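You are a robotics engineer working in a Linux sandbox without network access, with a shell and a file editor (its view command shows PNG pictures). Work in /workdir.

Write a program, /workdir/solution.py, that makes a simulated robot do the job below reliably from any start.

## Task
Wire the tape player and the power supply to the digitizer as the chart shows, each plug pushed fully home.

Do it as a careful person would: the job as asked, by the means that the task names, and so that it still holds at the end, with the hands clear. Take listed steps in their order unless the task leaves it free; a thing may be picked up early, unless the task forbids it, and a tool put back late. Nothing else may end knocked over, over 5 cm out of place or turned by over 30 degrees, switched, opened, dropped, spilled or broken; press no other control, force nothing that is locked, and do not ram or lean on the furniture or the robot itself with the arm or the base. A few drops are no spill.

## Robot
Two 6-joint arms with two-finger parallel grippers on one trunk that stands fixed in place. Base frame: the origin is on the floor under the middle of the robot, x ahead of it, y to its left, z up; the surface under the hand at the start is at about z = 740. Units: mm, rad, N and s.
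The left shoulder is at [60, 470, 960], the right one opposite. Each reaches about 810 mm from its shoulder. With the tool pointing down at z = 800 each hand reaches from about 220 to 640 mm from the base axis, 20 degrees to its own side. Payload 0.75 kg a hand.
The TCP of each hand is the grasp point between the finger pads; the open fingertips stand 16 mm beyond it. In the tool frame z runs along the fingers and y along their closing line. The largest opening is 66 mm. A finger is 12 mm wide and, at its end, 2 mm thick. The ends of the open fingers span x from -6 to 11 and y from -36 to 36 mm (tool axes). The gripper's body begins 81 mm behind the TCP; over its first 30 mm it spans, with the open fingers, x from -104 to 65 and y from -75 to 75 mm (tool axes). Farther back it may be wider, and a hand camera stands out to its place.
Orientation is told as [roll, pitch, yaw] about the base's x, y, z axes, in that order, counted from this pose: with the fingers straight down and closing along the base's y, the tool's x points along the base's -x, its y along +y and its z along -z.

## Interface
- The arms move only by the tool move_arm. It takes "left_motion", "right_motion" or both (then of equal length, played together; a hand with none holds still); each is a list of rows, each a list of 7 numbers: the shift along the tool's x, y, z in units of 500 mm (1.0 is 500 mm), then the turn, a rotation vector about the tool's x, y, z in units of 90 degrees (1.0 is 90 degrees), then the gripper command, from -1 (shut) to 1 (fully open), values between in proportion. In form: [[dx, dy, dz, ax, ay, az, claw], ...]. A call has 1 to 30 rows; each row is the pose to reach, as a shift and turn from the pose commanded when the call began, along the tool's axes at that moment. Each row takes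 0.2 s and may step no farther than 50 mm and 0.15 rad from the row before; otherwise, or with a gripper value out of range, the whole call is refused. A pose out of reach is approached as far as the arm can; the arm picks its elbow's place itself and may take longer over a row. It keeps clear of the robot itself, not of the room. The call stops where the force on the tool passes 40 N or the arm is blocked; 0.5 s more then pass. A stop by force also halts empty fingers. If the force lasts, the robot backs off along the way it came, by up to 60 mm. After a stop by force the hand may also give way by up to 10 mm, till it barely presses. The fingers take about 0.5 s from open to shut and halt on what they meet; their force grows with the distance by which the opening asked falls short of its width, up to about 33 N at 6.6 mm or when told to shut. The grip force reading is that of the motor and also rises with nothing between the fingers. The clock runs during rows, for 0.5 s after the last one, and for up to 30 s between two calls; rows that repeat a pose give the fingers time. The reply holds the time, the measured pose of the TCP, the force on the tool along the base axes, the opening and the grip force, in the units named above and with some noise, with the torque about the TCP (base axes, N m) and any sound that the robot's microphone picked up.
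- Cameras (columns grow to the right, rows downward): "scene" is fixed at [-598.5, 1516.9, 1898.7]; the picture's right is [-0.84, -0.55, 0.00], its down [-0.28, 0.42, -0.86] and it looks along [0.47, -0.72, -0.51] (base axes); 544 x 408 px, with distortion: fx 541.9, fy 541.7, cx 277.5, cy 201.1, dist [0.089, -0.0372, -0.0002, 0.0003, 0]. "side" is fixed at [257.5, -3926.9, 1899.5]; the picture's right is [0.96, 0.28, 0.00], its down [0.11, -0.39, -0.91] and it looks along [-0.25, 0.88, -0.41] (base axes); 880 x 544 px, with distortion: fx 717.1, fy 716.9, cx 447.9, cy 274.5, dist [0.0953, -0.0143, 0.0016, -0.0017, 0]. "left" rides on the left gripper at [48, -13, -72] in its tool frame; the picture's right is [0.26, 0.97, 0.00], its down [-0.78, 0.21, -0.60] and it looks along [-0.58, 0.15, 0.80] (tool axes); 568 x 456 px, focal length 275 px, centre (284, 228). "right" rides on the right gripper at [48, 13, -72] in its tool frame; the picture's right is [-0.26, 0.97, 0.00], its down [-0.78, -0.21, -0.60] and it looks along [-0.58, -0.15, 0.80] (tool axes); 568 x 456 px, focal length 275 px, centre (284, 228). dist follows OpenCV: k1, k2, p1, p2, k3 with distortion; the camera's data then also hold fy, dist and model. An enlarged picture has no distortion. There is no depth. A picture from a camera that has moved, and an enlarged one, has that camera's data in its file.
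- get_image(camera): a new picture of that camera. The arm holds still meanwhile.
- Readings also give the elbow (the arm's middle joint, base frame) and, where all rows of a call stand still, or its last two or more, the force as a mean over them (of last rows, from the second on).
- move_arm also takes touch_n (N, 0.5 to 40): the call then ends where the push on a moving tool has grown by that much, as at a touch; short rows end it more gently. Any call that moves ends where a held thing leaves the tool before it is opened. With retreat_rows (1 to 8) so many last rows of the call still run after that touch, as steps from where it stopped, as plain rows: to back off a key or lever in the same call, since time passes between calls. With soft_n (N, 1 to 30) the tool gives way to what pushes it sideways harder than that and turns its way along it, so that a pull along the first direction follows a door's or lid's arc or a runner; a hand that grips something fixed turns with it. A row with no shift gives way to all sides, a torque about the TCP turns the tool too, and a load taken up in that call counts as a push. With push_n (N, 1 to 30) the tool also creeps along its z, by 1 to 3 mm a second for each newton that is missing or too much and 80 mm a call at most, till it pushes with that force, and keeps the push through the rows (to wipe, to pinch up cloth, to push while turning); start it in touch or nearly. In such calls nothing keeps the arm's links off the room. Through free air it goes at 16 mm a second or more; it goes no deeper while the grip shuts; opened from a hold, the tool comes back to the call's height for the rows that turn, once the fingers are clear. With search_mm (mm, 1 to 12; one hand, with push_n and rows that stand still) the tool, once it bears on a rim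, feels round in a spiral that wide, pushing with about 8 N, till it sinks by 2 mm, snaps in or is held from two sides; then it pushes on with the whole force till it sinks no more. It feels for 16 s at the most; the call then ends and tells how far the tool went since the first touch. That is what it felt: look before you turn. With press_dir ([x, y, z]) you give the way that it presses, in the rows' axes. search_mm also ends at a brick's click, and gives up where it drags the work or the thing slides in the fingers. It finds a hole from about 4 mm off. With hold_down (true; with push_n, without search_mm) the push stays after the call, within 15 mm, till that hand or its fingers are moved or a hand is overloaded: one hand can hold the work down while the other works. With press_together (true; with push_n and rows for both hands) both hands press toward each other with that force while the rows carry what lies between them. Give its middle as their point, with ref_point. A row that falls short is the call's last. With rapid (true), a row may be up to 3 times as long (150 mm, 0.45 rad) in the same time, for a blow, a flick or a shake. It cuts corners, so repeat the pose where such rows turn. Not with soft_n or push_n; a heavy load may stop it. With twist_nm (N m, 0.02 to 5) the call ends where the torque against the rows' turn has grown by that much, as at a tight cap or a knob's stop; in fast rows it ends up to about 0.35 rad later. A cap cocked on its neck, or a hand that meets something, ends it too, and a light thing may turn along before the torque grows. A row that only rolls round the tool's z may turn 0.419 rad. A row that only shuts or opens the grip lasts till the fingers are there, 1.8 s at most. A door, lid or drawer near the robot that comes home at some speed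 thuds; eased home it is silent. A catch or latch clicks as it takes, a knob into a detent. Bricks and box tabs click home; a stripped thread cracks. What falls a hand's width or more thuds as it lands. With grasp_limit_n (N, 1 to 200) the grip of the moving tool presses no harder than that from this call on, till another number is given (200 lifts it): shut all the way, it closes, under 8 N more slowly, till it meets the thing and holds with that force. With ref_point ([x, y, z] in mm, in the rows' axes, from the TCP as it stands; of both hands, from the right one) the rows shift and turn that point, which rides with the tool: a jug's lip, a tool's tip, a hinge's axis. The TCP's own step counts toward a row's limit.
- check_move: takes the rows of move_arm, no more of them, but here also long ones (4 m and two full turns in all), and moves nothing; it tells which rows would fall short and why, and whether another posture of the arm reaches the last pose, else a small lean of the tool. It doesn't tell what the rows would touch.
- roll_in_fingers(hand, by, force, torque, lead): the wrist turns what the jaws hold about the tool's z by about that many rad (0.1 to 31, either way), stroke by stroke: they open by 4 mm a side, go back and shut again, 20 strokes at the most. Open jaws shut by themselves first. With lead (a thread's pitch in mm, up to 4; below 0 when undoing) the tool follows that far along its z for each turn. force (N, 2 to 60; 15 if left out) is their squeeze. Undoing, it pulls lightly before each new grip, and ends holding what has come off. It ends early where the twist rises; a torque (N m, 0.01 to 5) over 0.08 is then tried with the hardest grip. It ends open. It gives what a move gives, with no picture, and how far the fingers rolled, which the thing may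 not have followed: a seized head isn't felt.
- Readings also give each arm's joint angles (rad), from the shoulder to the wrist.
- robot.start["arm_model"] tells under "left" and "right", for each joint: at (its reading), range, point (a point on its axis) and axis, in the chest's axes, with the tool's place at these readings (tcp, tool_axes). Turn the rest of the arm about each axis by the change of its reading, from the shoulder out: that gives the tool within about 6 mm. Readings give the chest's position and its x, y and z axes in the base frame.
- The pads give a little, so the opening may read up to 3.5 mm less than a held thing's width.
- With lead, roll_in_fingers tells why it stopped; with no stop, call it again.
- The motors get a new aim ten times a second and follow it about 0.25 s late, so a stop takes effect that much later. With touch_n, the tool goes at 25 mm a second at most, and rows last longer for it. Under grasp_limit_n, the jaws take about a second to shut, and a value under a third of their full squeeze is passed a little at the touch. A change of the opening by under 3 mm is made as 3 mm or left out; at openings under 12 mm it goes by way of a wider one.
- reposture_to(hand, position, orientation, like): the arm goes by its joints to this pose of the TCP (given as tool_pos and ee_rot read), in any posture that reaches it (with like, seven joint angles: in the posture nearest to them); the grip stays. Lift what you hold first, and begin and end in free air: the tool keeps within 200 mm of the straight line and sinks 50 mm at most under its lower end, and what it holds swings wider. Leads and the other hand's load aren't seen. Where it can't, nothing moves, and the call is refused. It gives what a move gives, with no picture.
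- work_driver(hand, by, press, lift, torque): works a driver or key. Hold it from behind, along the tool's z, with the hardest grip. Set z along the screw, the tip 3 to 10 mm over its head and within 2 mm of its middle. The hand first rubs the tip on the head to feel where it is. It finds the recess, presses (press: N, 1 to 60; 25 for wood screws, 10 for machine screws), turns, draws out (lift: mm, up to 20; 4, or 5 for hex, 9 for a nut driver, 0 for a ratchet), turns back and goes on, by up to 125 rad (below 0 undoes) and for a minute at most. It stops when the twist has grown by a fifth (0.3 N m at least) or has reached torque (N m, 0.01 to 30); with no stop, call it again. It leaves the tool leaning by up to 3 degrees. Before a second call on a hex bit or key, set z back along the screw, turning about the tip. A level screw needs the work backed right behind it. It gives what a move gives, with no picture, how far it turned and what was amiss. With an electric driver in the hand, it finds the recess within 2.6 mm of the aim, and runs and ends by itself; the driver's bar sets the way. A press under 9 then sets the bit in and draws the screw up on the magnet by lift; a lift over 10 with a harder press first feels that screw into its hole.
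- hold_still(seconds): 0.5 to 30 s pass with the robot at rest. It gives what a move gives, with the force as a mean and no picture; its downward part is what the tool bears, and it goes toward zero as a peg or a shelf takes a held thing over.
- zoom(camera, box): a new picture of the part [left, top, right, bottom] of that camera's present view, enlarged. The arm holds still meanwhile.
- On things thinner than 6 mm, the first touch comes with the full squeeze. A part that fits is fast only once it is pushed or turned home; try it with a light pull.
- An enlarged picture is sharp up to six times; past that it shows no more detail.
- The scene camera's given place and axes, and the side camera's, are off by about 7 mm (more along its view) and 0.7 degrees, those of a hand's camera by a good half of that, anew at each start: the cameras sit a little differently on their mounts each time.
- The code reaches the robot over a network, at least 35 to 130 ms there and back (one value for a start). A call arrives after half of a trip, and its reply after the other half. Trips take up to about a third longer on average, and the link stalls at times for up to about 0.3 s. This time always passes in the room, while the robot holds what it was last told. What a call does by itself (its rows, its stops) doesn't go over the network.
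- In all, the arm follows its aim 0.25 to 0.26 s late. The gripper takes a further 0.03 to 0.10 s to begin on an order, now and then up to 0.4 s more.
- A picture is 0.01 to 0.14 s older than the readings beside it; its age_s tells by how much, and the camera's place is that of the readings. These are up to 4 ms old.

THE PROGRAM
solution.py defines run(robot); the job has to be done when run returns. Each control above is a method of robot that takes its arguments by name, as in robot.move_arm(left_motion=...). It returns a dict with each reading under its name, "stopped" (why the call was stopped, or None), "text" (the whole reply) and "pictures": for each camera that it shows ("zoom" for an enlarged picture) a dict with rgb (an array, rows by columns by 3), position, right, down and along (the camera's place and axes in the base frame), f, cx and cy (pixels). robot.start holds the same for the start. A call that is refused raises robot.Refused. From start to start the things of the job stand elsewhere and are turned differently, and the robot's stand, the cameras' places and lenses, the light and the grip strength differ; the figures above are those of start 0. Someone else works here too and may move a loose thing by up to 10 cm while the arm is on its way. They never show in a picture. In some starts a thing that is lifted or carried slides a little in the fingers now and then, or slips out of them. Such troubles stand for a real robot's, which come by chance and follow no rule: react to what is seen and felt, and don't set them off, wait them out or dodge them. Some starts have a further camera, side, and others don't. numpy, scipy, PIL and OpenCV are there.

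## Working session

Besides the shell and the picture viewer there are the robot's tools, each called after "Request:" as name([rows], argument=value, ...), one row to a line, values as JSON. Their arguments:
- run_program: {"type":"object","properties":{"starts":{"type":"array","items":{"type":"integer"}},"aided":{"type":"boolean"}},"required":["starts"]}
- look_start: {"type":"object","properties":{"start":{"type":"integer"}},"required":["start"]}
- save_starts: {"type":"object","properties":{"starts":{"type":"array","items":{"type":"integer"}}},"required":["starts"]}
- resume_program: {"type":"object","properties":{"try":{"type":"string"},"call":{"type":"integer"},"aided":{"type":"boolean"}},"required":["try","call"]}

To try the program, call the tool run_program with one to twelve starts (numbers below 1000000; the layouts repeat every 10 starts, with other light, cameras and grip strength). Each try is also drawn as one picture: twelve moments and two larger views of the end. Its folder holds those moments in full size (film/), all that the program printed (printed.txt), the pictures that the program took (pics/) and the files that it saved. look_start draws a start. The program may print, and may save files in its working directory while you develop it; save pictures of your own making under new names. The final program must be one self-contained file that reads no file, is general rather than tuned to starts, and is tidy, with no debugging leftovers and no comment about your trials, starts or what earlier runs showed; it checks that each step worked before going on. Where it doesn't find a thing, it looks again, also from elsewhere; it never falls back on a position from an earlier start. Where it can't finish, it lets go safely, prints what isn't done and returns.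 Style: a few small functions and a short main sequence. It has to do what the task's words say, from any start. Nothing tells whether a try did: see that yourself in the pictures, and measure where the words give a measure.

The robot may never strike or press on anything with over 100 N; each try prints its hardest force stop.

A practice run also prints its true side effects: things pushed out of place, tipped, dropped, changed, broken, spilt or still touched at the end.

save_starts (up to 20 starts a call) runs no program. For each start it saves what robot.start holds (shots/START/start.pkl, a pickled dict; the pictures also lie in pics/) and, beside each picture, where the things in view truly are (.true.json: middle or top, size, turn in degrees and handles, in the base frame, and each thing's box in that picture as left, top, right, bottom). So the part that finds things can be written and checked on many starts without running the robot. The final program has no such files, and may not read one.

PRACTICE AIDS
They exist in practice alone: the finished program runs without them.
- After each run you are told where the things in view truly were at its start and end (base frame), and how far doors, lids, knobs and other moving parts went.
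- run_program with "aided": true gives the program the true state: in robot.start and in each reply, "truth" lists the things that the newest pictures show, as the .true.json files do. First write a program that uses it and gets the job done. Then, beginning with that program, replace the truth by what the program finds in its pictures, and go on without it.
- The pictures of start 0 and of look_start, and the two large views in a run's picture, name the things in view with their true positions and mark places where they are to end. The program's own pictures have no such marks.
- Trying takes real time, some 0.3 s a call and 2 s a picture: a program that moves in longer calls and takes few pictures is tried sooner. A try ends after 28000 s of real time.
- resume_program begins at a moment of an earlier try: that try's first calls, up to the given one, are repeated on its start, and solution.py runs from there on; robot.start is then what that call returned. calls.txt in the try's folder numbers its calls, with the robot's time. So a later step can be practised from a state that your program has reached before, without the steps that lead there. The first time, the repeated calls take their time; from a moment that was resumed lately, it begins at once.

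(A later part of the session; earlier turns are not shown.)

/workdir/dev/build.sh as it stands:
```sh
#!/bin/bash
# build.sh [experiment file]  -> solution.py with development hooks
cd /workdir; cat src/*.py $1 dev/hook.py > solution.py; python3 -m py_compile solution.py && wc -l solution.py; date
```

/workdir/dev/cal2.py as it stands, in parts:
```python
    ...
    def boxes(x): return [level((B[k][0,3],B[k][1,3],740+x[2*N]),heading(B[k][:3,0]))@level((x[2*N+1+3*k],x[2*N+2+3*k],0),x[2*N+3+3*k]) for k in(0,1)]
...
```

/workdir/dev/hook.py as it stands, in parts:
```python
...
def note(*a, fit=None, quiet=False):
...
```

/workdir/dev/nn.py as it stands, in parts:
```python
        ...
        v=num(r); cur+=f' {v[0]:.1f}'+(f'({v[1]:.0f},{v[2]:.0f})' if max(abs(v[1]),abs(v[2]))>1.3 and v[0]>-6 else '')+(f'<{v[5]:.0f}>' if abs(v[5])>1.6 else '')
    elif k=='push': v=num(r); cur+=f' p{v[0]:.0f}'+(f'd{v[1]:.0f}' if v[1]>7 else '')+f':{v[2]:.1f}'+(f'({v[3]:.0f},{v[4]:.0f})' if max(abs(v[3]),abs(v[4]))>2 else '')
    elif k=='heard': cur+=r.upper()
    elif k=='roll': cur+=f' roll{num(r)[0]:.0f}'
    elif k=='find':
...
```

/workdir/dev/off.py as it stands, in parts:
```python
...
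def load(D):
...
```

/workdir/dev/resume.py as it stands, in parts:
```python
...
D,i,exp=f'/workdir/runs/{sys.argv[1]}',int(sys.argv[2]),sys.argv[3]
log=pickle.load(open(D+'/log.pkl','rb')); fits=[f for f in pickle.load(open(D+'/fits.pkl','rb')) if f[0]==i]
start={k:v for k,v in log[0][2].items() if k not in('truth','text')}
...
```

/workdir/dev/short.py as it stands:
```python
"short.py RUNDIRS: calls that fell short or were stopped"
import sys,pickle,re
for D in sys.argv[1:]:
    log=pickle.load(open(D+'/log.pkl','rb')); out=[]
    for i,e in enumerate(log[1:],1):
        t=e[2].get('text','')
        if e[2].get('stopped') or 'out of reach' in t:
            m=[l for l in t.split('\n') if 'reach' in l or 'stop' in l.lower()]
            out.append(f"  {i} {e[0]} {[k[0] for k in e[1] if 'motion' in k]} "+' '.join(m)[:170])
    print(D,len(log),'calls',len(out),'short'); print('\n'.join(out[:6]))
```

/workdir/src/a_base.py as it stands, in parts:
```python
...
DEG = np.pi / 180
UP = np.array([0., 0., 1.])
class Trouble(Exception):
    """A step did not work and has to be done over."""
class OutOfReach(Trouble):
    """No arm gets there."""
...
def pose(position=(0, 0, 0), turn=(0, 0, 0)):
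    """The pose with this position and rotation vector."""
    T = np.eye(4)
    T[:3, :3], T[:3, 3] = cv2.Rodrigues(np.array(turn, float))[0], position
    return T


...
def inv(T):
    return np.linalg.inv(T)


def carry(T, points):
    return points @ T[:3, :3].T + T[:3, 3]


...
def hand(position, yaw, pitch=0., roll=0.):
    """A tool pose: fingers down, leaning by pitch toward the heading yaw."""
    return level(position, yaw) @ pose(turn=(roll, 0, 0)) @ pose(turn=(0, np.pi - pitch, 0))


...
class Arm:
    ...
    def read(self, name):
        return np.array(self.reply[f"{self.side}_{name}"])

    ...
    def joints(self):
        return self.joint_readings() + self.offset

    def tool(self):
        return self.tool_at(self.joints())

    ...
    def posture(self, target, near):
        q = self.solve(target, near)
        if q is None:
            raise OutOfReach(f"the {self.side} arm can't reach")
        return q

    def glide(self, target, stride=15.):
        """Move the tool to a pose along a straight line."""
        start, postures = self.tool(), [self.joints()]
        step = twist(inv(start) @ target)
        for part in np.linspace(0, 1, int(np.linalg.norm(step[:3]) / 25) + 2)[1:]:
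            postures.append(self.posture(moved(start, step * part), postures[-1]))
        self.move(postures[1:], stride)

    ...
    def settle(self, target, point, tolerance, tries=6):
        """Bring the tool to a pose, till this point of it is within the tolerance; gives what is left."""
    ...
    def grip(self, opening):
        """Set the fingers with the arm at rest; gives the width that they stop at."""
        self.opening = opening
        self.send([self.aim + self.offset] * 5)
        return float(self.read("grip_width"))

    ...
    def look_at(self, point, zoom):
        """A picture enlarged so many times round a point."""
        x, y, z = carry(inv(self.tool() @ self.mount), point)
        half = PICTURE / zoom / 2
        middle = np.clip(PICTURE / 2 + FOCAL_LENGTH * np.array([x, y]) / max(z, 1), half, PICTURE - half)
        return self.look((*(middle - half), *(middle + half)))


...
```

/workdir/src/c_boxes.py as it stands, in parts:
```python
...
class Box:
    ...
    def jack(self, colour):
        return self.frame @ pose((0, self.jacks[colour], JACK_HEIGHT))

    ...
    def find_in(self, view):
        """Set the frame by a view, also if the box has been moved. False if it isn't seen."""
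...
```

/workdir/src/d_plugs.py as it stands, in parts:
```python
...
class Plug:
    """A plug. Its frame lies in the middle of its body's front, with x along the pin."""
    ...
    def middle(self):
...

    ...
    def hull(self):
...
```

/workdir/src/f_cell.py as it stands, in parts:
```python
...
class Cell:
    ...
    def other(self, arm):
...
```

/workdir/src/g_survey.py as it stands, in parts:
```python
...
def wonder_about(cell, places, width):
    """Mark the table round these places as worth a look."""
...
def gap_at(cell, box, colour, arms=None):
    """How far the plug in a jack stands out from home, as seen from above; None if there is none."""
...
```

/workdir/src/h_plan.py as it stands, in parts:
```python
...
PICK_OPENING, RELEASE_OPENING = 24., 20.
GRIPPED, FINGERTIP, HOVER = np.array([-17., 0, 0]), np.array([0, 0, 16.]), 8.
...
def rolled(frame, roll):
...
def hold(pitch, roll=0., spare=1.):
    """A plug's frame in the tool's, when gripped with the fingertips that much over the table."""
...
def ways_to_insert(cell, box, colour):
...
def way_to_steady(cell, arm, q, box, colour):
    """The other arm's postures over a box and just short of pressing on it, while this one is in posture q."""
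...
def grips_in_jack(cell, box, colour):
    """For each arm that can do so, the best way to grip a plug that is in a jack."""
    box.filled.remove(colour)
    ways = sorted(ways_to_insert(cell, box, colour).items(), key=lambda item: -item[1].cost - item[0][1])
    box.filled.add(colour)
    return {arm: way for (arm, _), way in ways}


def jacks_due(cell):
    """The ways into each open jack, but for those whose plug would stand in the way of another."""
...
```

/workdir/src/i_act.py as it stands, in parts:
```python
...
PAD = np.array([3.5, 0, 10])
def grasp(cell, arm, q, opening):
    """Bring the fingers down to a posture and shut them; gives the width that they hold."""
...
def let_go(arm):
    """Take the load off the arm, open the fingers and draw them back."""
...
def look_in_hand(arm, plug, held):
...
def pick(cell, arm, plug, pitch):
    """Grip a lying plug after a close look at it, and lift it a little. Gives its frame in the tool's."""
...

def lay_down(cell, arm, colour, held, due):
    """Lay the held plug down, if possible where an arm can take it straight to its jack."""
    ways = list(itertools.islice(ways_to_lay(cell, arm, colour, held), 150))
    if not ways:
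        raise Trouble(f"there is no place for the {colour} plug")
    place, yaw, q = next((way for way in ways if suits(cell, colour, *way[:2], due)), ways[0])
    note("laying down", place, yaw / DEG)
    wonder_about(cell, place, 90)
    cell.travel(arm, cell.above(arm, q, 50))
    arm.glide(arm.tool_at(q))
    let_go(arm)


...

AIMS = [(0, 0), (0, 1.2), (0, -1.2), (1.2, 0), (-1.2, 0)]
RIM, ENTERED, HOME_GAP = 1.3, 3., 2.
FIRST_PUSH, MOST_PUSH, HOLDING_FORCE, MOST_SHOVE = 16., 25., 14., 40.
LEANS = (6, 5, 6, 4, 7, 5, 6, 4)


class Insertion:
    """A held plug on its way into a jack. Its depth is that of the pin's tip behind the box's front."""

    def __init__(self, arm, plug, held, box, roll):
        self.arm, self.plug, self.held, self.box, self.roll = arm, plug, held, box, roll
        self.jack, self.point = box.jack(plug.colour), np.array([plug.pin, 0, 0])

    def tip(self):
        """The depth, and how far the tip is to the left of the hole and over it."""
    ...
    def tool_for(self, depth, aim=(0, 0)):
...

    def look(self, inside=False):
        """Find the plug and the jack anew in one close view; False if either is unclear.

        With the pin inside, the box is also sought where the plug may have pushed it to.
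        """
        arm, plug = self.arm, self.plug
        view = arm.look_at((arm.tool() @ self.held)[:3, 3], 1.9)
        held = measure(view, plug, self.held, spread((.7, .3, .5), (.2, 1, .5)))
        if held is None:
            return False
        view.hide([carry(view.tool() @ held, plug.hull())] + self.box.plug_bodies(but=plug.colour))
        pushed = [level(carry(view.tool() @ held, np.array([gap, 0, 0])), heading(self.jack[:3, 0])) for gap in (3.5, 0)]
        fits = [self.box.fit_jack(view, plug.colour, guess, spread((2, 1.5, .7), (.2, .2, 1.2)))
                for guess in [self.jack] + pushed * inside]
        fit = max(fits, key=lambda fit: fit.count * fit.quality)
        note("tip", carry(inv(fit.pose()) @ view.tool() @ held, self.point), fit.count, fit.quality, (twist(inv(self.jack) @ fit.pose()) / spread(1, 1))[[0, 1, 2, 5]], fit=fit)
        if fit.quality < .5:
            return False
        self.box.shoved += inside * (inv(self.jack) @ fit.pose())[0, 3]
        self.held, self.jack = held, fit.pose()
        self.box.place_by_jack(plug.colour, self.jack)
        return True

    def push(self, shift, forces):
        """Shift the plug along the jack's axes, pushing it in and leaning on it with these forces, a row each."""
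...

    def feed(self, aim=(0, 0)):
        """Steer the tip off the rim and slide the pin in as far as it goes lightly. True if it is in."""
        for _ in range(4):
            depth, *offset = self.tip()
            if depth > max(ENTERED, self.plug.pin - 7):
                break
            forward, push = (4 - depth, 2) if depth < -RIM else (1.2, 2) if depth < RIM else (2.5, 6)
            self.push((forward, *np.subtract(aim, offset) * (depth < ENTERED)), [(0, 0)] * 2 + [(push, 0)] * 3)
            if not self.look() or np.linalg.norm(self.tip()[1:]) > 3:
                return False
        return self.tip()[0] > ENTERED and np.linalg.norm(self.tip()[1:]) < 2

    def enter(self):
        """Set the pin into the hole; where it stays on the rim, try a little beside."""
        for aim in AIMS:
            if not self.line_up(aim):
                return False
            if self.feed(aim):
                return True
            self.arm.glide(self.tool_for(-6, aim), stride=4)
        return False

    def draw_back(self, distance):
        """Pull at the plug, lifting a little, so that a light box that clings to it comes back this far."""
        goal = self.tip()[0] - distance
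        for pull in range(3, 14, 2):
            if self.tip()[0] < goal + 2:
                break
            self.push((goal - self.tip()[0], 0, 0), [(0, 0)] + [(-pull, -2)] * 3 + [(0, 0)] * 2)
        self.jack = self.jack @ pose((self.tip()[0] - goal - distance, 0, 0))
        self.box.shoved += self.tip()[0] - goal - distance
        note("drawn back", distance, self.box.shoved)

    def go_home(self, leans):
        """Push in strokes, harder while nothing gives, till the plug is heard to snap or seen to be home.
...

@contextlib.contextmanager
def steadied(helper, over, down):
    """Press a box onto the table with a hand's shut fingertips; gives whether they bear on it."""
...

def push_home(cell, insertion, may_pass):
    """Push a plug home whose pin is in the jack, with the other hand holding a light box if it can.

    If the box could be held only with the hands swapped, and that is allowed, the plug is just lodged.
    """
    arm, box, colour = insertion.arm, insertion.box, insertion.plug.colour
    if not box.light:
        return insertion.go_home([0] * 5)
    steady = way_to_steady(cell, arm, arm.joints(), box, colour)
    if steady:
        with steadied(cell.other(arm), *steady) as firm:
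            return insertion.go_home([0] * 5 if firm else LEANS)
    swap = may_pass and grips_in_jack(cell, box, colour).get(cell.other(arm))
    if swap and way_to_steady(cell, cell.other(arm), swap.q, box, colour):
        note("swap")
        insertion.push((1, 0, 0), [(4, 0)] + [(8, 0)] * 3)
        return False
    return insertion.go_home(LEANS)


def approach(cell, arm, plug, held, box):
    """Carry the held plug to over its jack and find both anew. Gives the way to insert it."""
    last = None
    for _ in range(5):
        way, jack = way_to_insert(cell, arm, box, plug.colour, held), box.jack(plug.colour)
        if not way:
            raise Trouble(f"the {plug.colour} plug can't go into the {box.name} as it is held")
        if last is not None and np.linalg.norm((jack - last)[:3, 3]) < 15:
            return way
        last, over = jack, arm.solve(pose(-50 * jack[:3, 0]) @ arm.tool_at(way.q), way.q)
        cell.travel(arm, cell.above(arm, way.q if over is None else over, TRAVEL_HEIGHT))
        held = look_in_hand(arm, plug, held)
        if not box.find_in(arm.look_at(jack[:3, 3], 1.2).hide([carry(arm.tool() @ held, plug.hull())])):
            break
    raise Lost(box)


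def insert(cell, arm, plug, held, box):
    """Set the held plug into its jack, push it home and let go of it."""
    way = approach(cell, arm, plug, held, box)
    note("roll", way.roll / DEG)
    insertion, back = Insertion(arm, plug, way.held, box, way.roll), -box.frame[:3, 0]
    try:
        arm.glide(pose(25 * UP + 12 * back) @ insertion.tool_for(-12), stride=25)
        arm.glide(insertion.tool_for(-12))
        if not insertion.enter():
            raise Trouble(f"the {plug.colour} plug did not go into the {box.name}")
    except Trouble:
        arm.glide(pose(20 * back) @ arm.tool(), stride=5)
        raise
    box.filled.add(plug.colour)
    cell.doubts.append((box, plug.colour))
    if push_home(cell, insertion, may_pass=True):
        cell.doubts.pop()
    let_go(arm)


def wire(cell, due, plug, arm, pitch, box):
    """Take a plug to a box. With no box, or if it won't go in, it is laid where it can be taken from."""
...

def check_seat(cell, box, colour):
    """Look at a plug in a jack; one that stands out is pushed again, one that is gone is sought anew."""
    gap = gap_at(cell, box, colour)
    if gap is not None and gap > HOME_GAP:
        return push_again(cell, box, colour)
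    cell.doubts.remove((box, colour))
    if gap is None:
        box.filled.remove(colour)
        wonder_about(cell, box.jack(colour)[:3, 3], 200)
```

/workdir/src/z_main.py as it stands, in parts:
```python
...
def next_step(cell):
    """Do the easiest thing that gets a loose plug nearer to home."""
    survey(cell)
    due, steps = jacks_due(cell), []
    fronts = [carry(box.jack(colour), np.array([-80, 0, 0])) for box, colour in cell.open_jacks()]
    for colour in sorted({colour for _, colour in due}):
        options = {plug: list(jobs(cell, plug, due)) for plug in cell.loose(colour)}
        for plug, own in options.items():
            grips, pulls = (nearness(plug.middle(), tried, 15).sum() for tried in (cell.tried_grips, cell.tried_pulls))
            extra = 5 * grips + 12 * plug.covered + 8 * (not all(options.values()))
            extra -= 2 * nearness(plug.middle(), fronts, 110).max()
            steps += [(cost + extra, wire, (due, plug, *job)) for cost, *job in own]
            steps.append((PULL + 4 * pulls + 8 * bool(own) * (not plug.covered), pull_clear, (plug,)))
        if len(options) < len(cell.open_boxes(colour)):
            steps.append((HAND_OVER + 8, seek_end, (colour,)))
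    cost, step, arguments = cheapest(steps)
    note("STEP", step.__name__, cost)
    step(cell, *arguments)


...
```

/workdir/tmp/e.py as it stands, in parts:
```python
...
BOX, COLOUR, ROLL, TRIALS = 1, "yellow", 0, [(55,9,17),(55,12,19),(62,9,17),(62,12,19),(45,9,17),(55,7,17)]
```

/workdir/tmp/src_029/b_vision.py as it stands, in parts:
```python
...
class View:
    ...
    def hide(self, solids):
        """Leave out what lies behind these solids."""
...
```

```bash
cd /workdir && python3 - <<'E'
def sub(f,a,b):
    s=open(f).read(); assert s.count(a)==1,(f,a,s.count(a)); open(f,'w').write(s.replace(a,b))
sub('src/i_act.py','''        self.jack = self.jack @ pose((self.tip()[0] - goal - distance, 0, 0))
        self.box.shoved += self.tip()[0] - goal - distance
        note("drawn back", distance, self.box.shoved)
''','''        note("back", distance, pull)
''')
import pickle,glob,collections
c=collections.Counter()
for D in glob.glob('runs/020_start[258]'):
    for e in pickle.load(open(D+'/log.pkl','rb'))[1:]:
        if e[2].get('heard'): c[e[0],e[2]['heard']]+=1
print(c)
E
cat > tmp/e16.py <<'E'


def experiment(cell, arm, held):
    global GRIPPED
    box, plug, roll = cell.boxes[BOX], Plug(COLOUR, None), ROLL * DEG
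    ins = Insertion(arm, plug, held, box, roll)
    def regrip(new):
        depth = min(ins.tip()[0], plug.pin - .5)
        arm.glide(arm.tool())
        arm.grip(22)
        ins.held = new
        arm.settle(ins.tool_for(depth), PAD, .8, 4)
        arm.grip(0)
        ins.held = look_in_hand(arm, plug, ins.held)
        ins.look(True)
    def out():
        if box.shoved > 3: ins.draw_back(box.shoved); ins.look(True)
        for force in (4, 8, 11, 14, 17, 20):
            ins.push((-1, 0, 0), [(-force, 2)] * 4)
            if ins.tip()[0] < plug.pin - 7: break
        if ins.tip()[0] > -3: ins.push((-ins.tip()[0] - 5, 0, 0), [(-2, 0)] * 5)
        arm.glide(ins.tool_for(-6), stride=4)
        ins.held = look_in_hand(arm, plug, ins.held)
        box.find_in(arm.look_at(box.jack(plug.colour)[:3, 3], 1.2).hide([carry(arm.tool() @ ins.held, plug.hull())]))
        ins.jack = box.jack(plug.colour)
    for k, forward in enumerate(TRIALS):
        note("TRIAL", forward); box.shoved = 0
        if not ins.enter(): continue
        note("result", ins.go_home(LEANS), box.shoved)
        regrip(hold(24 * DEG) @ pose((-TRIALS[min(k + 1, len(TRIALS) - 1)], 0, 0))); out()
E
(cat tmp/e16.py; echo 'BOX, COLOUR, ROLL, TRIALS = 1, "yellow", 0, [0,0,0,6,6,6]') > tmp/e.py; python3 dev/resume.py 020_start8 108 tmp/e.py
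python3 - <<'E'
s=open('/workdir/dev/nn.py').read()
s=s.replace("cur+=f' p{v[0]:.0f}'+(f'd{v[1]:.0f}' if v[1]>7 else '')","cur+=f' p{v[0]:.0f}'+(f'd{v[1]:.0f}' if v[1] else '')")
s=s.replace("    elif k=='roll':","    elif k=='back': v=num(r); cur+=f' back{v[0]:.0f}@{v[1]:.0f}'\n    elif k=='held': v=num(r); cur+=f' h{v[2]:.1f}'\n    elif k=='steady': v=num(r); cur+=f' STEADY{r.split()[0][0]}({v[0]:.0f},{v[1]:.0f},{v[2]:.0f};F{v[5]:.0f})'\n    elif k=='roll':")
open('/workdir/dev/nn.py','w').write(s)
E
```

```text
Counter({('move_arm', 'snap'): 18, ('move_arm', 'pop'): 1})
1876 solution.py
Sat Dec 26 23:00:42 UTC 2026
```

Request:
resume_program(try="020_start8", call=108, aided=false)

```text
start 8: the program ran to its end; ended at 285 s after 93 calls; force stops 0; side effects: vt yellow lead b is still touched; picture: runs/030_start8/film.png
truly, at the start (base frame, mm): yellow lead middle [447.0, -150.0, 743.0]; yellow plug middle [570.0, 25.0, 746.0], turned -35.0 degrees; yellow plug middle [323.0, -325.0, 746.0], turned 144.0 degrees; white lead middle [449.0, 35.0, 744.0]; white plug middle [588.0, 235.0, 746.0], turned -36.0 degrees; white plug middle [300.0, -156.0, 746.0], turned 136.0 degrees; red lead middle [409.0, -26.0, 743.0]; red plug middle [588.0, 179.0, 746.0], turned 157.0 degrees; red plug middle [205.0, -219.0, 746.0], turned -40.0 degrees; black lead middle [384.0, -175.0, 743.0]; black plug middle [508.0, -29.0, 746.0], turned 137.0 degrees; black plug middle [260.0, -321.0, 746.0], turned 129.0 degrees; digitizer middle [492.0, -325.0, 777.0], turned -141.0 degrees; power supply middle [349.0, -464.0, 777.0], turned -134.0 degrees; wiring chart middle [573.0, -569.0, 882.0], turned -134.0 degrees
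truly, at the end (base frame, mm): yellow lead middle [443.0, -93.0, 756.0]; yellow plug middle [569.0, 26.0, 747.0], turned -41.0 degrees; yellow plug middle [491.0, -211.0, 784.0], turned -152.0 degrees; white lead middle [448.0, 36.0, 744.0]; white plug middle [589.0, 235.0, 747.0], turned -33.0 degrees; white plug middle [301.0, -157.0, 747.0], turned 138.0 degrees; red lead middle [409.0, -26.0, 743.0]; red plug middle [588.0, 179.0, 746.0], turned 156.0 degrees; red plug middle [205.0, -219.0, 747.0], turned -33.0 degrees; black lead middle [383.0, -174.0, 743.0]; black plug middle [506.0, -26.0, 747.0], turned -41.0 degrees; black plug middle [258.0, -320.0, 747.0], turned 139.0 degrees; digitizer middle [488.0, -325.0, 777.0], turned -139.0 degrees; power supply middle [349.0, -464.0, 777.0], turned -134.0 degrees; tape player middle [771.0, -120.0, 785.0], turned -139.0 degrees; wiring chart middle [573.0, -569.0, 882.0], turned -134.0 degrees
```

```bash
cd /workdir && python3 dev/nn.py runs/030_start8
```

```text
[0] TRIAL 0 -13.1 -3.1 0.6(-1,-2) 1.3 1.9 4.3 SNAP p16d6:15.6 14.0 |[17] result True 1.63| 14.3 POP find
[32] TRIAL 0 -6.5 -3.4(-0,1) -3.8 1.4 7.6 SNAP p16d6:23.5 13.7<10> |[50] result True 9.95| 13.4 back10@7 13.7<-8> find(64,0.98,0.46,d=-6,-4)
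[69] TRIAL 0 0.3(-4,-0)<2> 0.2(-4,-1)<2> 0.5(-4,-1)<2> 1.4(-4,-0) 1.2(-4,-0) 0.9(-4,-0)<2>
[75] TRIAL 6 1.4(-4,-0) 0.9(-4,-0)<2> 1.3(-4,-1) 1.1(-4,-1) 1.1(-4,-1) 0.8(-4,-1)
[81] TRIAL 6 1.2(-4,-1) 0.9(-4,-1) 1.0(-4,-1) 1.1(-4,-1) 1.0(-4,-1) 1.2(-4,-1)
[87] TRIAL 6 1.1(-4,-1) 1.0(-4,-1) 0.9(-4,-1) 1.5(-4,-1) 0.6(-4,-1) 0.9(-3,-1)
cpu 10 s, 46 pictures
```

```bash
cd /workdir && python3 dev/short.py runs/030_start8; python3 dev/trace.py runs/030_start8 50 70 1 yellow | cut -c1-190
```

```text
runs/030_start8 94 calls 0 short

51 tcp [-20.4  -1.7  12.9] cmd [-20.4  -1.7  12.9] lead-mid [-0. -0. -0. -0. -0. -0.] F [-0.8 -0.1  0. ] None
52 tcp [-20.3  -1.7  13.2] cmd [-20.4  -1.7  13. ] lead-mid [ 0.1  0.6 -0.4 -0.   0.4  0.1] F [ 0.2 -0.4 -0.6] None
53 tcp [-19.2  -1.2  12.5] cmd [-20.2  -2.4   2.9] lead-mid [  1.9  28.2 -18.4   3.9  13.4  -0.8] F [  1.5 -11.2   1.8] None
54 tcp [-20.2  -0.4  11.8] cmd [-19.6  -2.7   2.6] lead-mid [-0.5 23.1 -9.6  0.7  8.5  1.6] F [  0.7 -10.8   2.5] None
55 tcp [-19.9  -0.1  11.7] cmd [-19.   -2.5   2.8] lead-mid [-0.3 20.  -4.2 -3.1  3.2  5.9] F [-0.1 -6.2  1.5] None
56 tcp [-19.9   0.1  11.7] cmd [-19.1  -2.6   2.5] lead-mid [-0.5 19.5 -2.4 -2.5  1.2  2.9] F [ 0.3 -9.6  2. ] None
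59 tcp [-23.8  -1.5  12.2] cmd [-30.9  -0.6   9.1] lead-mid [11.8  7.3 -4.   5.4 -2.1 -1.4] F [ 2.2 -0.2  1.5] None
60 tcp [-27.8  -3.4  12.1] cmd [-30.9  -2.2   9.1] lead-mid [ 6.6  7.6 -3.  -3.  -5.5  7.5] F [ 1.5  0.7 -0.2] None
62 tcp [-27.7  -3.6  12.1] cmd [-39.5  -5.2   7. ] lead-mid [17.7  8.  -0.7 18.2  1.9  1.8] F [ 5.6  0.2 -0.5] None
63 tcp [-29.4  -4.5  12.1] cmd [-48.4  -5.3   6.2] lead-mid [29.1  8.1  0.1 25.8 -4.   4. ] F [ 9.4 -3.6 -0.5] None
64 tcp [-30.8  -5.   12.3] cmd [-56.8  -6.4   5.5] lead-mid [40.   9.1 -0.9 35.3 -1.7  5.8] F [13.7 -1.3  2.6] None
65 tcp [-34.2  -5.7  11.9] cmd [-65.   -7.1   5. ] lead-mid [47.2  7.9  0.3 41.6 -4.8  3.7] F [14.8 -4.   6.3] None
66 tcp [-36.6  -6.6  12.2] cmd [-51.9  -6.9   9.4] lead-mid [27.4  7.  -5.1 10.5  6.3 15. ] F [ 7.9 -2.9 -3.5] None
67 tcp [-38.5  -8.6  10.8] cmd [-48.9  -3.   21.2] lead-mid [ 16.8 -25.4   6.4   3.3 -18.   -4.1] F [ 2.6  7.4 -2.4] None
band [ 2.3 21.2  4.5  2.   2.7  2.2] sag [-0.3  3.4 -2.2 -3.7  5.   3. ] dq/dx [-2.  -0.3  0.6 -0.4 -1.  -1.5] q [ 0.7  0.8  1.3 -0.5  1.1  1.9]
K [[0.48, 0.17, -0.15], [0.17, 2.5, -1.28], [-0.15, -1.28, 1.47]]
```

```bash
cd /workdir && python3 - <<'E'
s=open('tmp/e16.py').read()
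a=s.index("        for force in (4, 8"); b=s.index("        if ins.tip()[0] > -3")
s=s[:a]+'''        for force in (11, 15, 18, 21, 24):
            ins.push((-1, 0, 0), [(-4, 2), (-force, 4), (-force, 4), (-3, 0), (-3, 0)])
            ins.look(True)
            if ins.tip()[0] < plug.pin - 7: break
'''+s[b:]
open('tmp/e16.py','w').write(s)
E
(cat tmp/e16.py; echo 'BOX, COLOUR, ROLL, TRIALS = 1, "yellow", 0, [0,0,0,0,0,0,0]') > tmp/e.py; python3 dev/resume.py 020_start8 108 tmp/e.py
```

```text
1877 solution.py
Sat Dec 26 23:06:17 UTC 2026
```

Request:
resume_program(try="020_start8", call=108, aided=false)

```text
start 8: the program crashed; ended at 305 s after 101 calls; force stops 0; side effects: none; picture: runs/031_start8/film.png
truly, at the start (base frame, mm): yellow lead middle [447.0, -150.0, 743.0]; yellow plug middle [570.0, 25.0, 746.0], turned -35.0 degrees; yellow plug middle [323.0, -325.0, 746.0], turned 144.0 degrees; white lead middle [449.0, 35.0, 744.0]; white plug middle [588.0, 235.0, 746.0], turned -36.0 degrees; white plug middle [300.0, -156.0, 746.0], turned 136.0 degrees; red lead middle [409.0, -26.0, 743.0]; red plug middle [588.0, 179.0, 746.0], turned 157.0 degrees; red plug middle [205.0, -219.0, 746.0], turned -40.0 degrees; black lead middle [384.0, -175.0, 743.0]; black plug middle [508.0, -29.0, 746.0], turned 137.0 degrees; black plug middle [260.0, -321.0, 746.0], turned 129.0 degrees; digitizer middle [492.0, -325.0, 777.0], turned -141.0 degrees; power supply middle [349.0, -464.0, 777.0], turned -134.0 degrees; wiring chart middle [573.0, -569.0, 882.0], turned -134.0 degrees
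truly, at the end (base frame, mm): yellow lead middle [429.0, -92.0, 746.0]; yellow plug middle [570.0, 25.0, 747.0], turned -43.0 degrees; yellow plug middle [465.0, -197.0, 747.0], turned -109.0 degrees; white lead middle [448.0, 37.0, 744.0]; white plug middle [589.0, 235.0, 747.0], turned 116.0 degrees; white plug middle [300.0, -156.0, 747.0], turned 75.0 degrees; red lead middle [409.0, -26.0, 743.0]; red plug middle [588.0, 179.0, 747.0], turned 153.0 degrees; red plug middle [205.0, -219.0, 747.0], turned -34.0 degrees; black lead middle [383.0, -174.0, 743.0]; black plug middle [506.0, -26.0, 747.0], turned -41.0 degrees; black plug middle [259.0, -320.0, 747.0], turned 139.0 degrees; digitizer middle [489.0, -305.0, 777.0], turned -135.0 degrees; power supply middle [349.0, -464.0, 777.0], turned -134.0 degrees; tape player middle [771.0, -120.0, 785.0], turned -139.0 degrees; wiring chart middle [573.0, -569.0, 882.0], turned -134.0 degrees
Traceback (most recent call last):
  File "solution.py", line 1872, in run
    _run(_Spy(robot))
    ~~~~^^^^^^^^^^^^^
  File "solution.py", line 1828, in run
    experiment(cell, arm, None if st["rel"] is None else arm.mount @ st["rel"])
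    ~~~~~~~~~~^^^^^^^^^^^^^^^^^^^^^^^^^^^^^^^^^^^^^^^^^^^^^^^^^^^^^^^^^^^^^^^^^
  File "solution.py", line 1812, in experiment
    regrip(hold(24 * DEG) @ pose((-TRIALS[min(k + 1, len(TRIALS) - 1)], 0, 0))); out()
    ~~~~~~^^^^^^^^^^^^^^^^^^^^^^^^^^^^^^^^^^^^^^^^^^^^^^^^^^^^^^^^^^^^^^^^^^^^^
  File "solution.py", line 1795, in regrip
    ins.held = look_in_hand(arm, plug, ins.held)
               ~~~~~~~~~~~~^^^^^^^^^^^^^^^^^^^^^
  File "solution.py", line 1371, in look_in_hand
    raise Trouble(f"the {plug.colour} plug is not held well")
<run_path>.Trouble: the yellow plug is not held well
```

```bash
cd /workdir && python3 dev/nn.py runs/031_start8
```

```text
[0] TRIAL 0 -13.0 -2.8 0.5 1.5 3.9 7.4 SNAP p16d6:22.0 13.9<9> |[16] result True 8.62| 13.9 back8@9 14.1<-8> 14.3 12.8<-4> 12.5<-17> 12.2(-2,-1)<-21> 11.5(-2,-1)<-27> find
[43] TRIAL 0 11.4 POP -2.6(2,-1) -3.7 3.0 7.4 p16d6:20.8 10.1<11> back11@5 -3.9 3.1 4.9 7.5 p16d5:21.0 9.1<12> back12@5 -5.0 2.7 7.0 7.3 p16d6:19.9 7.3<12> back12@5 -7.2 1.4 3.7 3.9 3.8 p16d4:24.3 8.2<16> back16@5 -9.7 |[94] result False 49.96| h0.1
Traceback (most recent call last):
  File "solution.py", line 1872, in run
    _run(_Spy(robot))
    ~~~~^^^^^^^^^^^^^
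  File "solution.py", line 1828, in run
    experiment(cell, arm, None if st["rel"] is None else arm.mount @ st["rel"])
    ~~~~~~~~~~^^^^^^^^^^^^^^^^^^^^^^^^^^^^^^^^^^^^^^^^^^^^^^^^^^^^^^^^^^^^^^^^^
  File "solution.py", line 1812, in experiment
    regrip(hold(24 * DEG) @ pose((-TRIALS[min(k + 1, len(TRIALS) - 1)], 0, 0))); out()
    ~~~~~~^^^^^^^^^^^^^^^^^^^^^^^^^^^^^^^^^^^^^^^^^^^^^^^^^^^^^^^^^^^^^^^^^^^^^
  File "solution.py", line 1795, in regrip
    ins.held = look_in_hand(arm, plug, ins.held)
               ~~~~~~~~~~~~^^^^^^^^^^^^^^^^^^^^^
  File "solution.py", line 1371, in look_in_hand
    raise Trouble(f"the {plug.colour} plug is not held well")
<run_path>.Trouble: the yellow plug is not held well
cpu 7 s, 41 pictures
```

```bash
cd /workdir && cat > tmp/e17.py <<'E'


def true_state(arm, plug):
    tr = [t for t in arm.reply.get("truth", []) if t["name"] == plug.colour + " plug"]
    return min(tr, key=lambda t: np.linalg.norm(t["centre"] - arm.tool()[:3, 3]))["tilt"] - 90 if tr else None


def experiment(cell, arm, held):
    box, plug, roll = cell.boxes[BOX], Plug(COLOUR, None), ROLL * DEG
    ins = Insertion(arm, plug, held, box, roll)
    def regrip(new):
        depth = min(ins.tip()[0], plug.pin - .5)
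        arm.glide(arm.tool())
        arm.grip(22)
        ins.held = new
        arm.settle(ins.tool_for(depth), PAD, .8, 4)
        arm.grip(0)
        ins.held = look_in_hand(arm, plug, ins.held)
        ins.look(True)
    def out():
        if box.shoved > 3 and ins.tip()[0] > 13: ins.draw_back(box.shoved); ins.look(True)
        for force in (5, 11, 14, 17, 20):
            ins.push((-1, 0, 0), [(-force, -2)] * 4)
            if ins.tip()[0] < plug.pin - 7: break
        if ins.tip()[0] > -3: ins.push((-ins.tip()[0] - 5, 0, 0), [(-2, 0)] * 5)
        ins.look(True)
        arm.glide(ins.tool_for(-6), stride=4)
        ins.held = look_in_hand(arm, plug, ins.held)
    for k, (forward, rows) in enumerate(TRIALS):
        note("TRIAL", forward, rows)
        if not ins.enter(): continue
        heard, shoved = len(arm.heard), box.shoved
        ins.push((2, 0, -.8), [(2, 0)] + rows + [(6, 2), (4, 0), (4, 0)])
        ins.look(True)
        note("result", "snap" in arm.heard[heard:], ins.tip()[0], box.shoved - shoved, true_state(arm, plug))
        if ins.tip()[0] > 13 or true_state(arm, plug) > 1 or TRIALS[min(k + 1, len(TRIALS) - 1)][0] != forward:
            regrip(hold(24 * DEG) @ pose((-TRIALS[min(k + 1, len(TRIALS) - 1)][0], 0, 0)))
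        out()
def flat(D, P=17): return [(4, D / 2), (7, D), (12, D), (P, D), (P, D)]
def sweep(a, b, P, Q): return [(4, a / 2), (8, a)] + list(zip(np.linspace(P, Q, 6).round(1).tolist(), np.linspace(a, b, 6).round(1).tolist()))
E
(cat tmp/e17.py; echo 'BOX, COLOUR, ROLL, TRIALS = 1, "yellow", 0, [(0,flat(2)),(0,flat(4)),(0,flat(3)),(0,flat(5)),(0,sweep(1,6,13,19)),(0,sweep(1,6,13,19)),(7,flat(4)),(7,flat(5)),(7,sweep(2,7,14,20)),(7,sweep(2,7,14,20))]') > tmp/e.py; python3 dev/resume.py 020_start8 108 tmp/e.py
```

```text
1886 solution.py
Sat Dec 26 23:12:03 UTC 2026
```

Request:
resume_program(try="020_start8", call=108, aided=true)

```text
start 8: the program ran to its end; ended at 489 s after 258 calls; force stops 0; side effects: vt yellow lead b is still touched; picture: runs/032_start8/film.png
truly, at the start (base frame, mm): yellow lead middle [447.0, -150.0, 743.0]; yellow plug middle [570.0, 25.0, 746.0], turned -35.0 degrees; yellow plug middle [323.0, -325.0, 746.0], turned 144.0 degrees; white lead middle [449.0, 35.0, 744.0]; white plug middle [588.0, 235.0, 746.0], turned -36.0 degrees; white plug middle [300.0, -156.0, 746.0], turned 136.0 degrees; red lead middle [409.0, -26.0, 743.0]; red plug middle [588.0, 179.0, 746.0], turned 157.0 degrees; red plug middle [205.0, -219.0, 746.0], turned -40.0 degrees; black lead middle [384.0, -175.0, 743.0]; black plug middle [508.0, -29.0, 746.0], turned 137.0 degrees; black plug middle [260.0, -321.0, 746.0], turned 129.0 degrees; digitizer middle [492.0, -325.0, 777.0], turned -141.0 degrees; power supply middle [349.0, -464.0, 777.0], turned -134.0 degrees; wiring chart middle [573.0, -569.0, 882.0], turned -134.0 degrees
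truly, at the end (base frame, mm): yellow lead middle [437.0, -88.0, 756.0]; yellow plug middle [569.0, 26.0, 747.0], turned -44.0 degrees; yellow plug middle [482.0, -206.0, 785.0], turned -145.0 degrees; white lead middle [448.0, 36.0, 744.0]; white plug middle [589.0, 235.0, 747.0], turned -30.0 degrees; white plug middle [301.0, -157.0, 747.0], turned 137.0 degrees; red lead middle [409.0, -26.0, 743.0]; red plug middle [588.0, 179.0, 746.0], turned 157.0 degrees; red plug middle [205.0, -219.0, 747.0], turned -36.0 degrees; black lead middle [382.0, -173.0, 745.0]; black plug middle [503.0, -23.0, 747.0], turned -41.0 degrees; black plug middle [255.0, -317.0, 747.0], turned 139.0 degrees; digitizer middle [484.0, -319.0, 777.0], turned -137.0 degrees; power supply middle [349.0, -464.0, 777.0], turned -134.0 degrees; tape player middle [771.0, -120.0, 785.0], turned -139.0 degrees; wiring chart middle [573.0, -569.0, 882.0], turned -134.0 degrees
```

```bash
cd /workdir && python3 dev/nn.py runs/032_start8 | sed -E 's/\[\(4.*\), \((.*)\)\]/..\1/'
```

```text
[0] TRIAL 0 ..17, 2 -13.1 -2.5 2.8 4.4 7.5 SNAP 14.1<4> |[12] result True 14.1 3.98 1| 13.8 back4@9 13.3 POP -11.4
[29] TRIAL 0 ..17, 4 -6.4 -3.8 3.1 7.4 SNAP 14.1 |[40] result True 14.1 1.1 0| 14.2 back3@9 14.2 POP -11.7
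[58] TRIAL 0 ..17, 3 -7.0 -2.3 3.1 7.8 SNAP 14.2 |[71] result True 14.21 1.04 1| 14.2 back4@11 10.9 POP -13.8
[87] TRIAL 0 ..17, 5 -6.4 -3.0 1.3 7.3 8.4 |[99] result False 8.36 -0.11 2| 8.4 -3.6
[111] TRIAL 0 ..19, 6 -6.3 -3.3 3.1 7.7 9.6<3> |[123] result False 9.64 2.75 1| -14.5
[128] TRIAL 0 ..19, 6 -5.5(-1,-1) -3.2 1.1 1.1 2.3 4.1 8.2 |[143] result False 8.21 0.05 2| 8.5 -8.7
[157] TRIAL 7 ..17, 4 -5.3 1.1 1.2 1.3 7.5 8.7 |[168] result False 8.71 -0.32 2| 8.7 -9.2
[182] TRIAL 7 ..17, 5 -5.4 -4.1 3.3 8.0 8.3 |[194] result False 8.34 0.75 3| 8.0 -9.0
[207] TRIAL 7 ..20, 7 -4.9 1.5 4.7 8.0 9.2 |[216] result False 9.21 0.42 2| 8.8 -9.5
[230] TRIAL 7 ..20, 7 -6.2 -3.3 2.7 4.5 7.2 SNAP 14.2 |[242] result True 14.17 0.19 2| 14.3 back10@9 13.6<-8> 13.2<-8>
cpu 15 s, 97 pictures
```

```bash
cd /workdir && python3 - <<'E'
def sub(f,a,b):
    s=open(f).read(); assert s.count(a)==1,(f,a,s.count(a)); open(f,'w').write(s.replace(a,b))
def between(f,a,b,new):
    s=open(f).read(); i=s.index(a); j=s.index(b,i) if b else len(s); open(f,'w').write(s[:i]+new+s[j:])
I='src/i_act.py'
between(I,'AIMS = ','class Insertion','''AIMS = [(0, 0), (0, 1.2), (0, -1.2), (1.2, 0), (-1.2, 0)]
RIM, ENTERED, HOME_GAP, MOST_SHOVE = 1.3, 3., 2., 40.
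FIRST_PUSH, MOST_PUSH, LEAN, HOLDING_FORCE = 17., 26., 2.5, 14.


''')
sub(I,"        self.jack, self.point = box.jack(plug.colour), np.array([plug.pin, 0, 0])\n","        self.jack, self.point = box.jack(plug.colour), np.array([plug.pin, 0, 0])\n        self.inside = plug.colour in box.filled\n")
sub(I,"    def look(self, inside=False):","    def look(self):")
sub(I,"pushed * inside]","pushed * self.inside]")
sub(I,'''        self.box.shoved += inside * (inv(self.jack) @ fit.pose())[0, 3]
        self.held, self.jack = held, fit.pose()
''','''        self.box.shoved += self.inside * (inv(self.jack) @ fit.pose())[0, 3]
        self.held, self.jack = held, fit.pose()
        self.inside = bool(self.tip()[0] > ENTERED and (self.inside or np.linalg.norm(self.tip()[1:]) < 2))
''')
between(I,'    def feed(self','    def enter(self','''    def feed(self, aim=(0, 0)):
        """Steer the tip off the rim and slide the pin in as far as it goes lightly. True if it is in."""
        for firmer in range(5):
            depth, *offset = self.tip()
            if self.inside and depth > max(4.5, self.plug.pin - 7) or np.linalg.norm(offset) > 3:
                break
            forward, push = (4 - depth, 2) if depth < -RIM else (1.2, 2) if depth < RIM else (2.5, 5 + firmer)
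            self.push((forward, *np.subtract(aim, offset) * (not self.inside)), [(0, 0)] * 2 + [(push, 0)] * 3)
            if not self.look():
                break
        return self.inside

''')
between(I,'    def draw_back(self','@contextlib.contextmanager','''    def draw_out(self):
        """Draw a plug that is not home out of the jack, lifting a little. True if it came."""
        for pull in (4, 9):
            self.push((-self.tip()[0] / 2 - 3, 0, 0), [(0, -1)] + [(-pull, -2)] * 3 + [(0, 0)] * 2)
            if self.look() and not self.inside:
                return True
        return False

    def go_home(self, lean):
        """Push in strokes till the plug is heard to snap or seen to be home.

        Leaning on the plug keeps a light box from sliding, but too much of it jams the pin.
        """
        push, heard = FIRST_PUSH, len(self.arm.heard)
        for _ in range(5):
            shoved, rising = self.box.shoved, [(2, 0), (4, lean / 2), (7, lean), (4 + push / 2, lean)]
            self.push((2, 0, -.8 * bool(lean)), rising + [(push, lean)] * 2 + [(6, lean / 2), (4, 0), (4, 0)])
            note("push", push, lean, self.tip()[0], self.tip()[1:])
            seen = self.look()
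            if "snap" in self.arm.heard[heard:] or seen and self.tip()[0] > self.plug.pin - 1:
                return True
            if not seen or self.box.shoved > MOST_SHOVE or lean and not (self.draw_out() and self.enter()):
                break
            if self.box.shoved > shoved + 3:
                lean += 1.5
            else:
                push, lean = min(push + 3, MOST_PUSH), .6 * lean
        return False


''')
between(I,'def push_home(','def approach(','''def push_home(cell, insertion, may_swap):
    """Push a plug home whose pin is in the jack, with the other hand holding a light box if it can.

    If the box could be held only with the hands swapped, and that is allowed, the plug is just lodged.
    """
    arm, box, colour = insertion.arm, insertion.box, insertion.plug.colour
    if not box.light:
        return insertion.go_home(0)
    steady = way_to_steady(cell, arm, arm.joints(), box, colour)
    if steady:
        with steadied(cell.other(arm), *steady) as firm:
            return insertion.go_home(0 if firm else LEAN)
    swapped = may_swap and grips_in_jack(cell, box, colour).get(cell.other(arm))
    if swapped and way_to_steady(cell, cell.other(arm), swapped.q, box, colour):
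        note("swap")
        insertion.push((1, 0, 0), [(4, 0)] + [(8, 0)] * 3)
        return False
    return insertion.go_home(LEAN)


def plug_in(cell, insertion, may_swap):
    """Push the held plug home and let go of it. One that stays outside the jack is drawn back."""
    arm, box, colour, home = insertion.arm, insertion.box, insertion.plug.colour, False
    try:
        if insertion.look() and insertion.feed() if insertion.inside else insertion.enter():
            home = push_home(cell, insertion, may_swap)
    finally:
        cell.doubts = [jack for jack in cell.doubts if jack != (box, colour)]
        if insertion.inside:
            box.filled.add(colour)
            cell.doubts += [(box, colour)] * (not home)
            let_go(arm)
        else:
            box.filled.discard(colour)
            arm.glide(pose(-20 * box.frame[:3, 0]) @ arm.tool(), stride=5)
    if not insertion.inside:
        raise Trouble(f"the {colour} plug did not go into the {box.name}")


@contextlib.contextmanager
def carrying(cell, arm, colour, held):
    """Lay the plug down afterwards if it is still in the hand."""
    try:
        yield
    finally:
        if not arm.opening:
            wonder_about(cell, arm.tool()[:3, 3], 150)
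            if arm.read("grip_width") > 1:
                lay_down(cell, arm, colour, held)


''')
between(I,'def insert(cell','def check_seat(','''def wire(cell, plug, arm, pitch, box):
    """Take a plug to a box, or with no box to where it can be taken there."""
    note("JOB", plug.colour, plug.middle(), arm.side, pitch / DEG, box and box.name)
    held = pick(cell, arm, plug, pitch)
    with carrying(cell, arm, plug.colour, held):
        if box:
            way = approach(cell, arm, plug, look_in_hand(arm, plug, held), box)
            note("roll", way.roll / DEG)
            insertion = Insertion(arm, plug, way.held, box, way.roll)
            arm.glide(pose(25 * UP - 12 * box.frame[:3, 0]) @ insertion.tool_for(-12), stride=25)
            arm.glide(insertion.tool_for(-12))
            plug_in(cell, insertion, may_swap=True)


def push_again(cell, box, colour):
    """Grip a plug that stands out of its jack, with an arm that the other can help, and push it home."""
    grips = grips_in_jack(cell, box, colour)
    if not grips:
        raise OutOfReach(f"the {colour} plug in the {box.name} is out of reach")
    unhelped = {arm: box.light and not way_to_steady(cell, arm, way.q, box, colour) for arm, way in grips.items()}
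    arm = min(grips, key=lambda arm: (unhelped[arm], grips[arm].cost))
    note("AGAIN", colour, box.name, arm.side)
    gap, way = gap_at(cell, box, colour, [arm]), grips[arm]
    if gap is None:
        raise Trouble(f"the {colour} plug was not seen in the {box.name}")
    plug = Plug(colour, rolled(box.jack(colour), way.roll) @ pose((-gap, 0, 0)))
    grasp(cell, arm, arm.posture(plug.frame @ inv(way.held), way.q), PICK_OPENING)
    insertion = Insertion(arm, plug, look_in_hand(arm, plug, way.held), box, way.roll)
    with carrying(cell, arm, colour, way.held):
        plug_in(cell, insertion, may_swap=False)


''')
sub(I,'''def lay_down(cell, arm, colour, held, due):
    """Lay the held plug down, if possible where an arm can take it straight to its jack."""
    ways = list(''','''def lay_down(cell, arm, colour, held):
    """Lay the held plug down, if possible where an arm can take it straight to its jack."""
    due, ways = jacks_due(cell), list(''')
sub('src/z_main.py',"(due, plug, *job)","(plug, *job)")
H='src/h_plan.py'
sub(H,'''    box.filled.remove(colour)
    ways = sorted(ways_to_insert(cell, box, colour).items(), key=lambda item: -item[1].cost - item[0][1])
    box.filled.add(colour)
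''','''    filled, box.filled = box.filled, box.filled - {colour}
    ways = sorted(ways_to_insert(cell, box, colour).items(), key=lambda item: -item[1].cost - item[0][1])
    box.filled = filled
''')
E
dev/build.sh
```

```text
1840 solution.py
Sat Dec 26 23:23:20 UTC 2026
```

Request:
run_program(starts=[9,8], aided=true)

```text
start 9: the program ran to its end; ended at 1217 s after 684 calls; force stops 0; side effects: none; picture: runs/033_start9/film.png
truly, at the start (base frame, mm): yellow lead middle [418.0, 174.0, 743.0]; yellow plug middle [445.0, 386.0, 746.0], turned -5.0 degrees; yellow plug middle [389.0, -37.0, 746.0], turned 172.0 degrees; white lead middle [408.0, 19.0, 744.0]; white plug middle [361.0, 249.0, 746.0], turned 33.0 degrees; white plug middle [384.0, -222.0, 746.0], turned 175.0 degrees; red lead middle [320.0, 38.0, 743.0]; red plug middle [346.0, 321.0, 746.0], turned -2.0 degrees; red plug middle [293.0, -245.0, 746.0], turned -1.0 degrees; black lead middle [424.0, -126.0, 743.0]; black plug middle [459.0, 63.0, 746.0], turned 166.0 degrees; black plug middle [388.0, -314.0, 746.0], turned 161.0 degrees; power supply middle [544.0, -271.0, 777.0], turned -89.0 degrees; digitizer middle [595.0, -70.0, 777.0], turned -90.0 degrees; tape player middle [632.0, 264.0, 785.0], turned -91.0 degrees
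truly, at the end (base frame, mm): yellow lead middle [379.0, 53.0, 769.0]; yellow plug middle [493.0, 138.0, 785.0], turned -89.0 degrees; yellow plug middle [481.0, -27.0, 785.0], turned -76.0 degrees; white lead middle [423.0, 9.0, 778.0]; white plug middle [493.0, 183.0, 785.0], turned -90.0 degrees; white plug middle [491.0, -71.0, 785.0], turned -76.0 degrees; red lead middle [380.0, 35.0, 761.0]; red plug middle [491.0, 227.0, 785.0], turned -85.0 degrees; red plug middle [501.0, -114.0, 785.0], turned 149.0 degrees; black lead middle [416.0, -183.0, 773.0]; black plug middle [514.0, -177.0, 785.0], turned 101.0 degrees; black plug middle [460.0, -272.0, 785.0], turned 91.0 degrees
All plugs are home.

start 8: the program ran to its end; ended at 1641 s after 1002 calls; force stops 0; side effects: none; picture: runs/033_start8/film.png
truly, at the start (base frame, mm): yellow lead middle [447.0, -150.0, 743.0]; yellow plug middle [570.0, 25.0, 746.0], turned -35.0 degrees; yellow plug middle [323.0, -325.0, 746.0], turned 144.0 degrees; white lead middle [449.0, 35.0, 744.0]; white plug middle [588.0, 235.0, 746.0], turned -36.0 degrees; white plug middle [300.0, -156.0, 746.0], turned 136.0 degrees; red lead middle [409.0, -26.0, 743.0]; red plug middle [588.0, 179.0, 746.0], turned 157.0 degrees; red plug middle [205.0, -219.0, 746.0], turned -40.0 degrees; black lead middle [384.0, -175.0, 743.0]; black plug middle [508.0, -29.0, 746.0], turned 137.0 degrees; black plug middle [260.0, -321.0, 746.0], turned 129.0 degrees; digitizer middle [492.0, -325.0, 777.0], turned -141.0 degrees; power supply middle [349.0, -464.0, 777.0], turned -134.0 degrees; wiring chart middle [573.0, -569.0, 882.0], turned -134.0 degrees
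truly, at the end (base frame, mm): yellow lead middle [463.0, -100.0, 755.0]; yellow plug middle [571.0, 31.0, 747.0], turned -77.0 degrees; yellow plug middle [533.0, -254.0, 785.0], turned -150.0 degrees; white lead middle [424.0, -142.0, 760.0]; white plug middle [441.0, 81.0, 747.0], turned -10.0 degrees; white plug middle [496.0, -278.0, 785.0], turned 33.0 degrees; red lead middle [475.0, -81.0, 760.0]; red plug middle [655.0, -34.0, 785.0], turned 42.0 degrees; red plug middle [458.0, -303.0, 785.0], turned -149.0 degrees; black lead middle [290.0, -293.0, 763.0]; black plug middle [402.0, -336.0, 785.0], turned -145.0 degrees; black plug middle [288.0, -405.0, 785.0], turned -126.0 degrees; power supply middle [349.0, -464.0, 777.0], turned -134.0 degrees; digitizer middle [515.0, -363.0, 777.0], turned -147.0 degrees; wiring chart middle [573.0, -569.0, 882.0], turned -134.0 degrees
Not done: too many steps went wrong. Empty or not seen to be home: white on the tape player, yellow on the tape player, red on the tape player.
```

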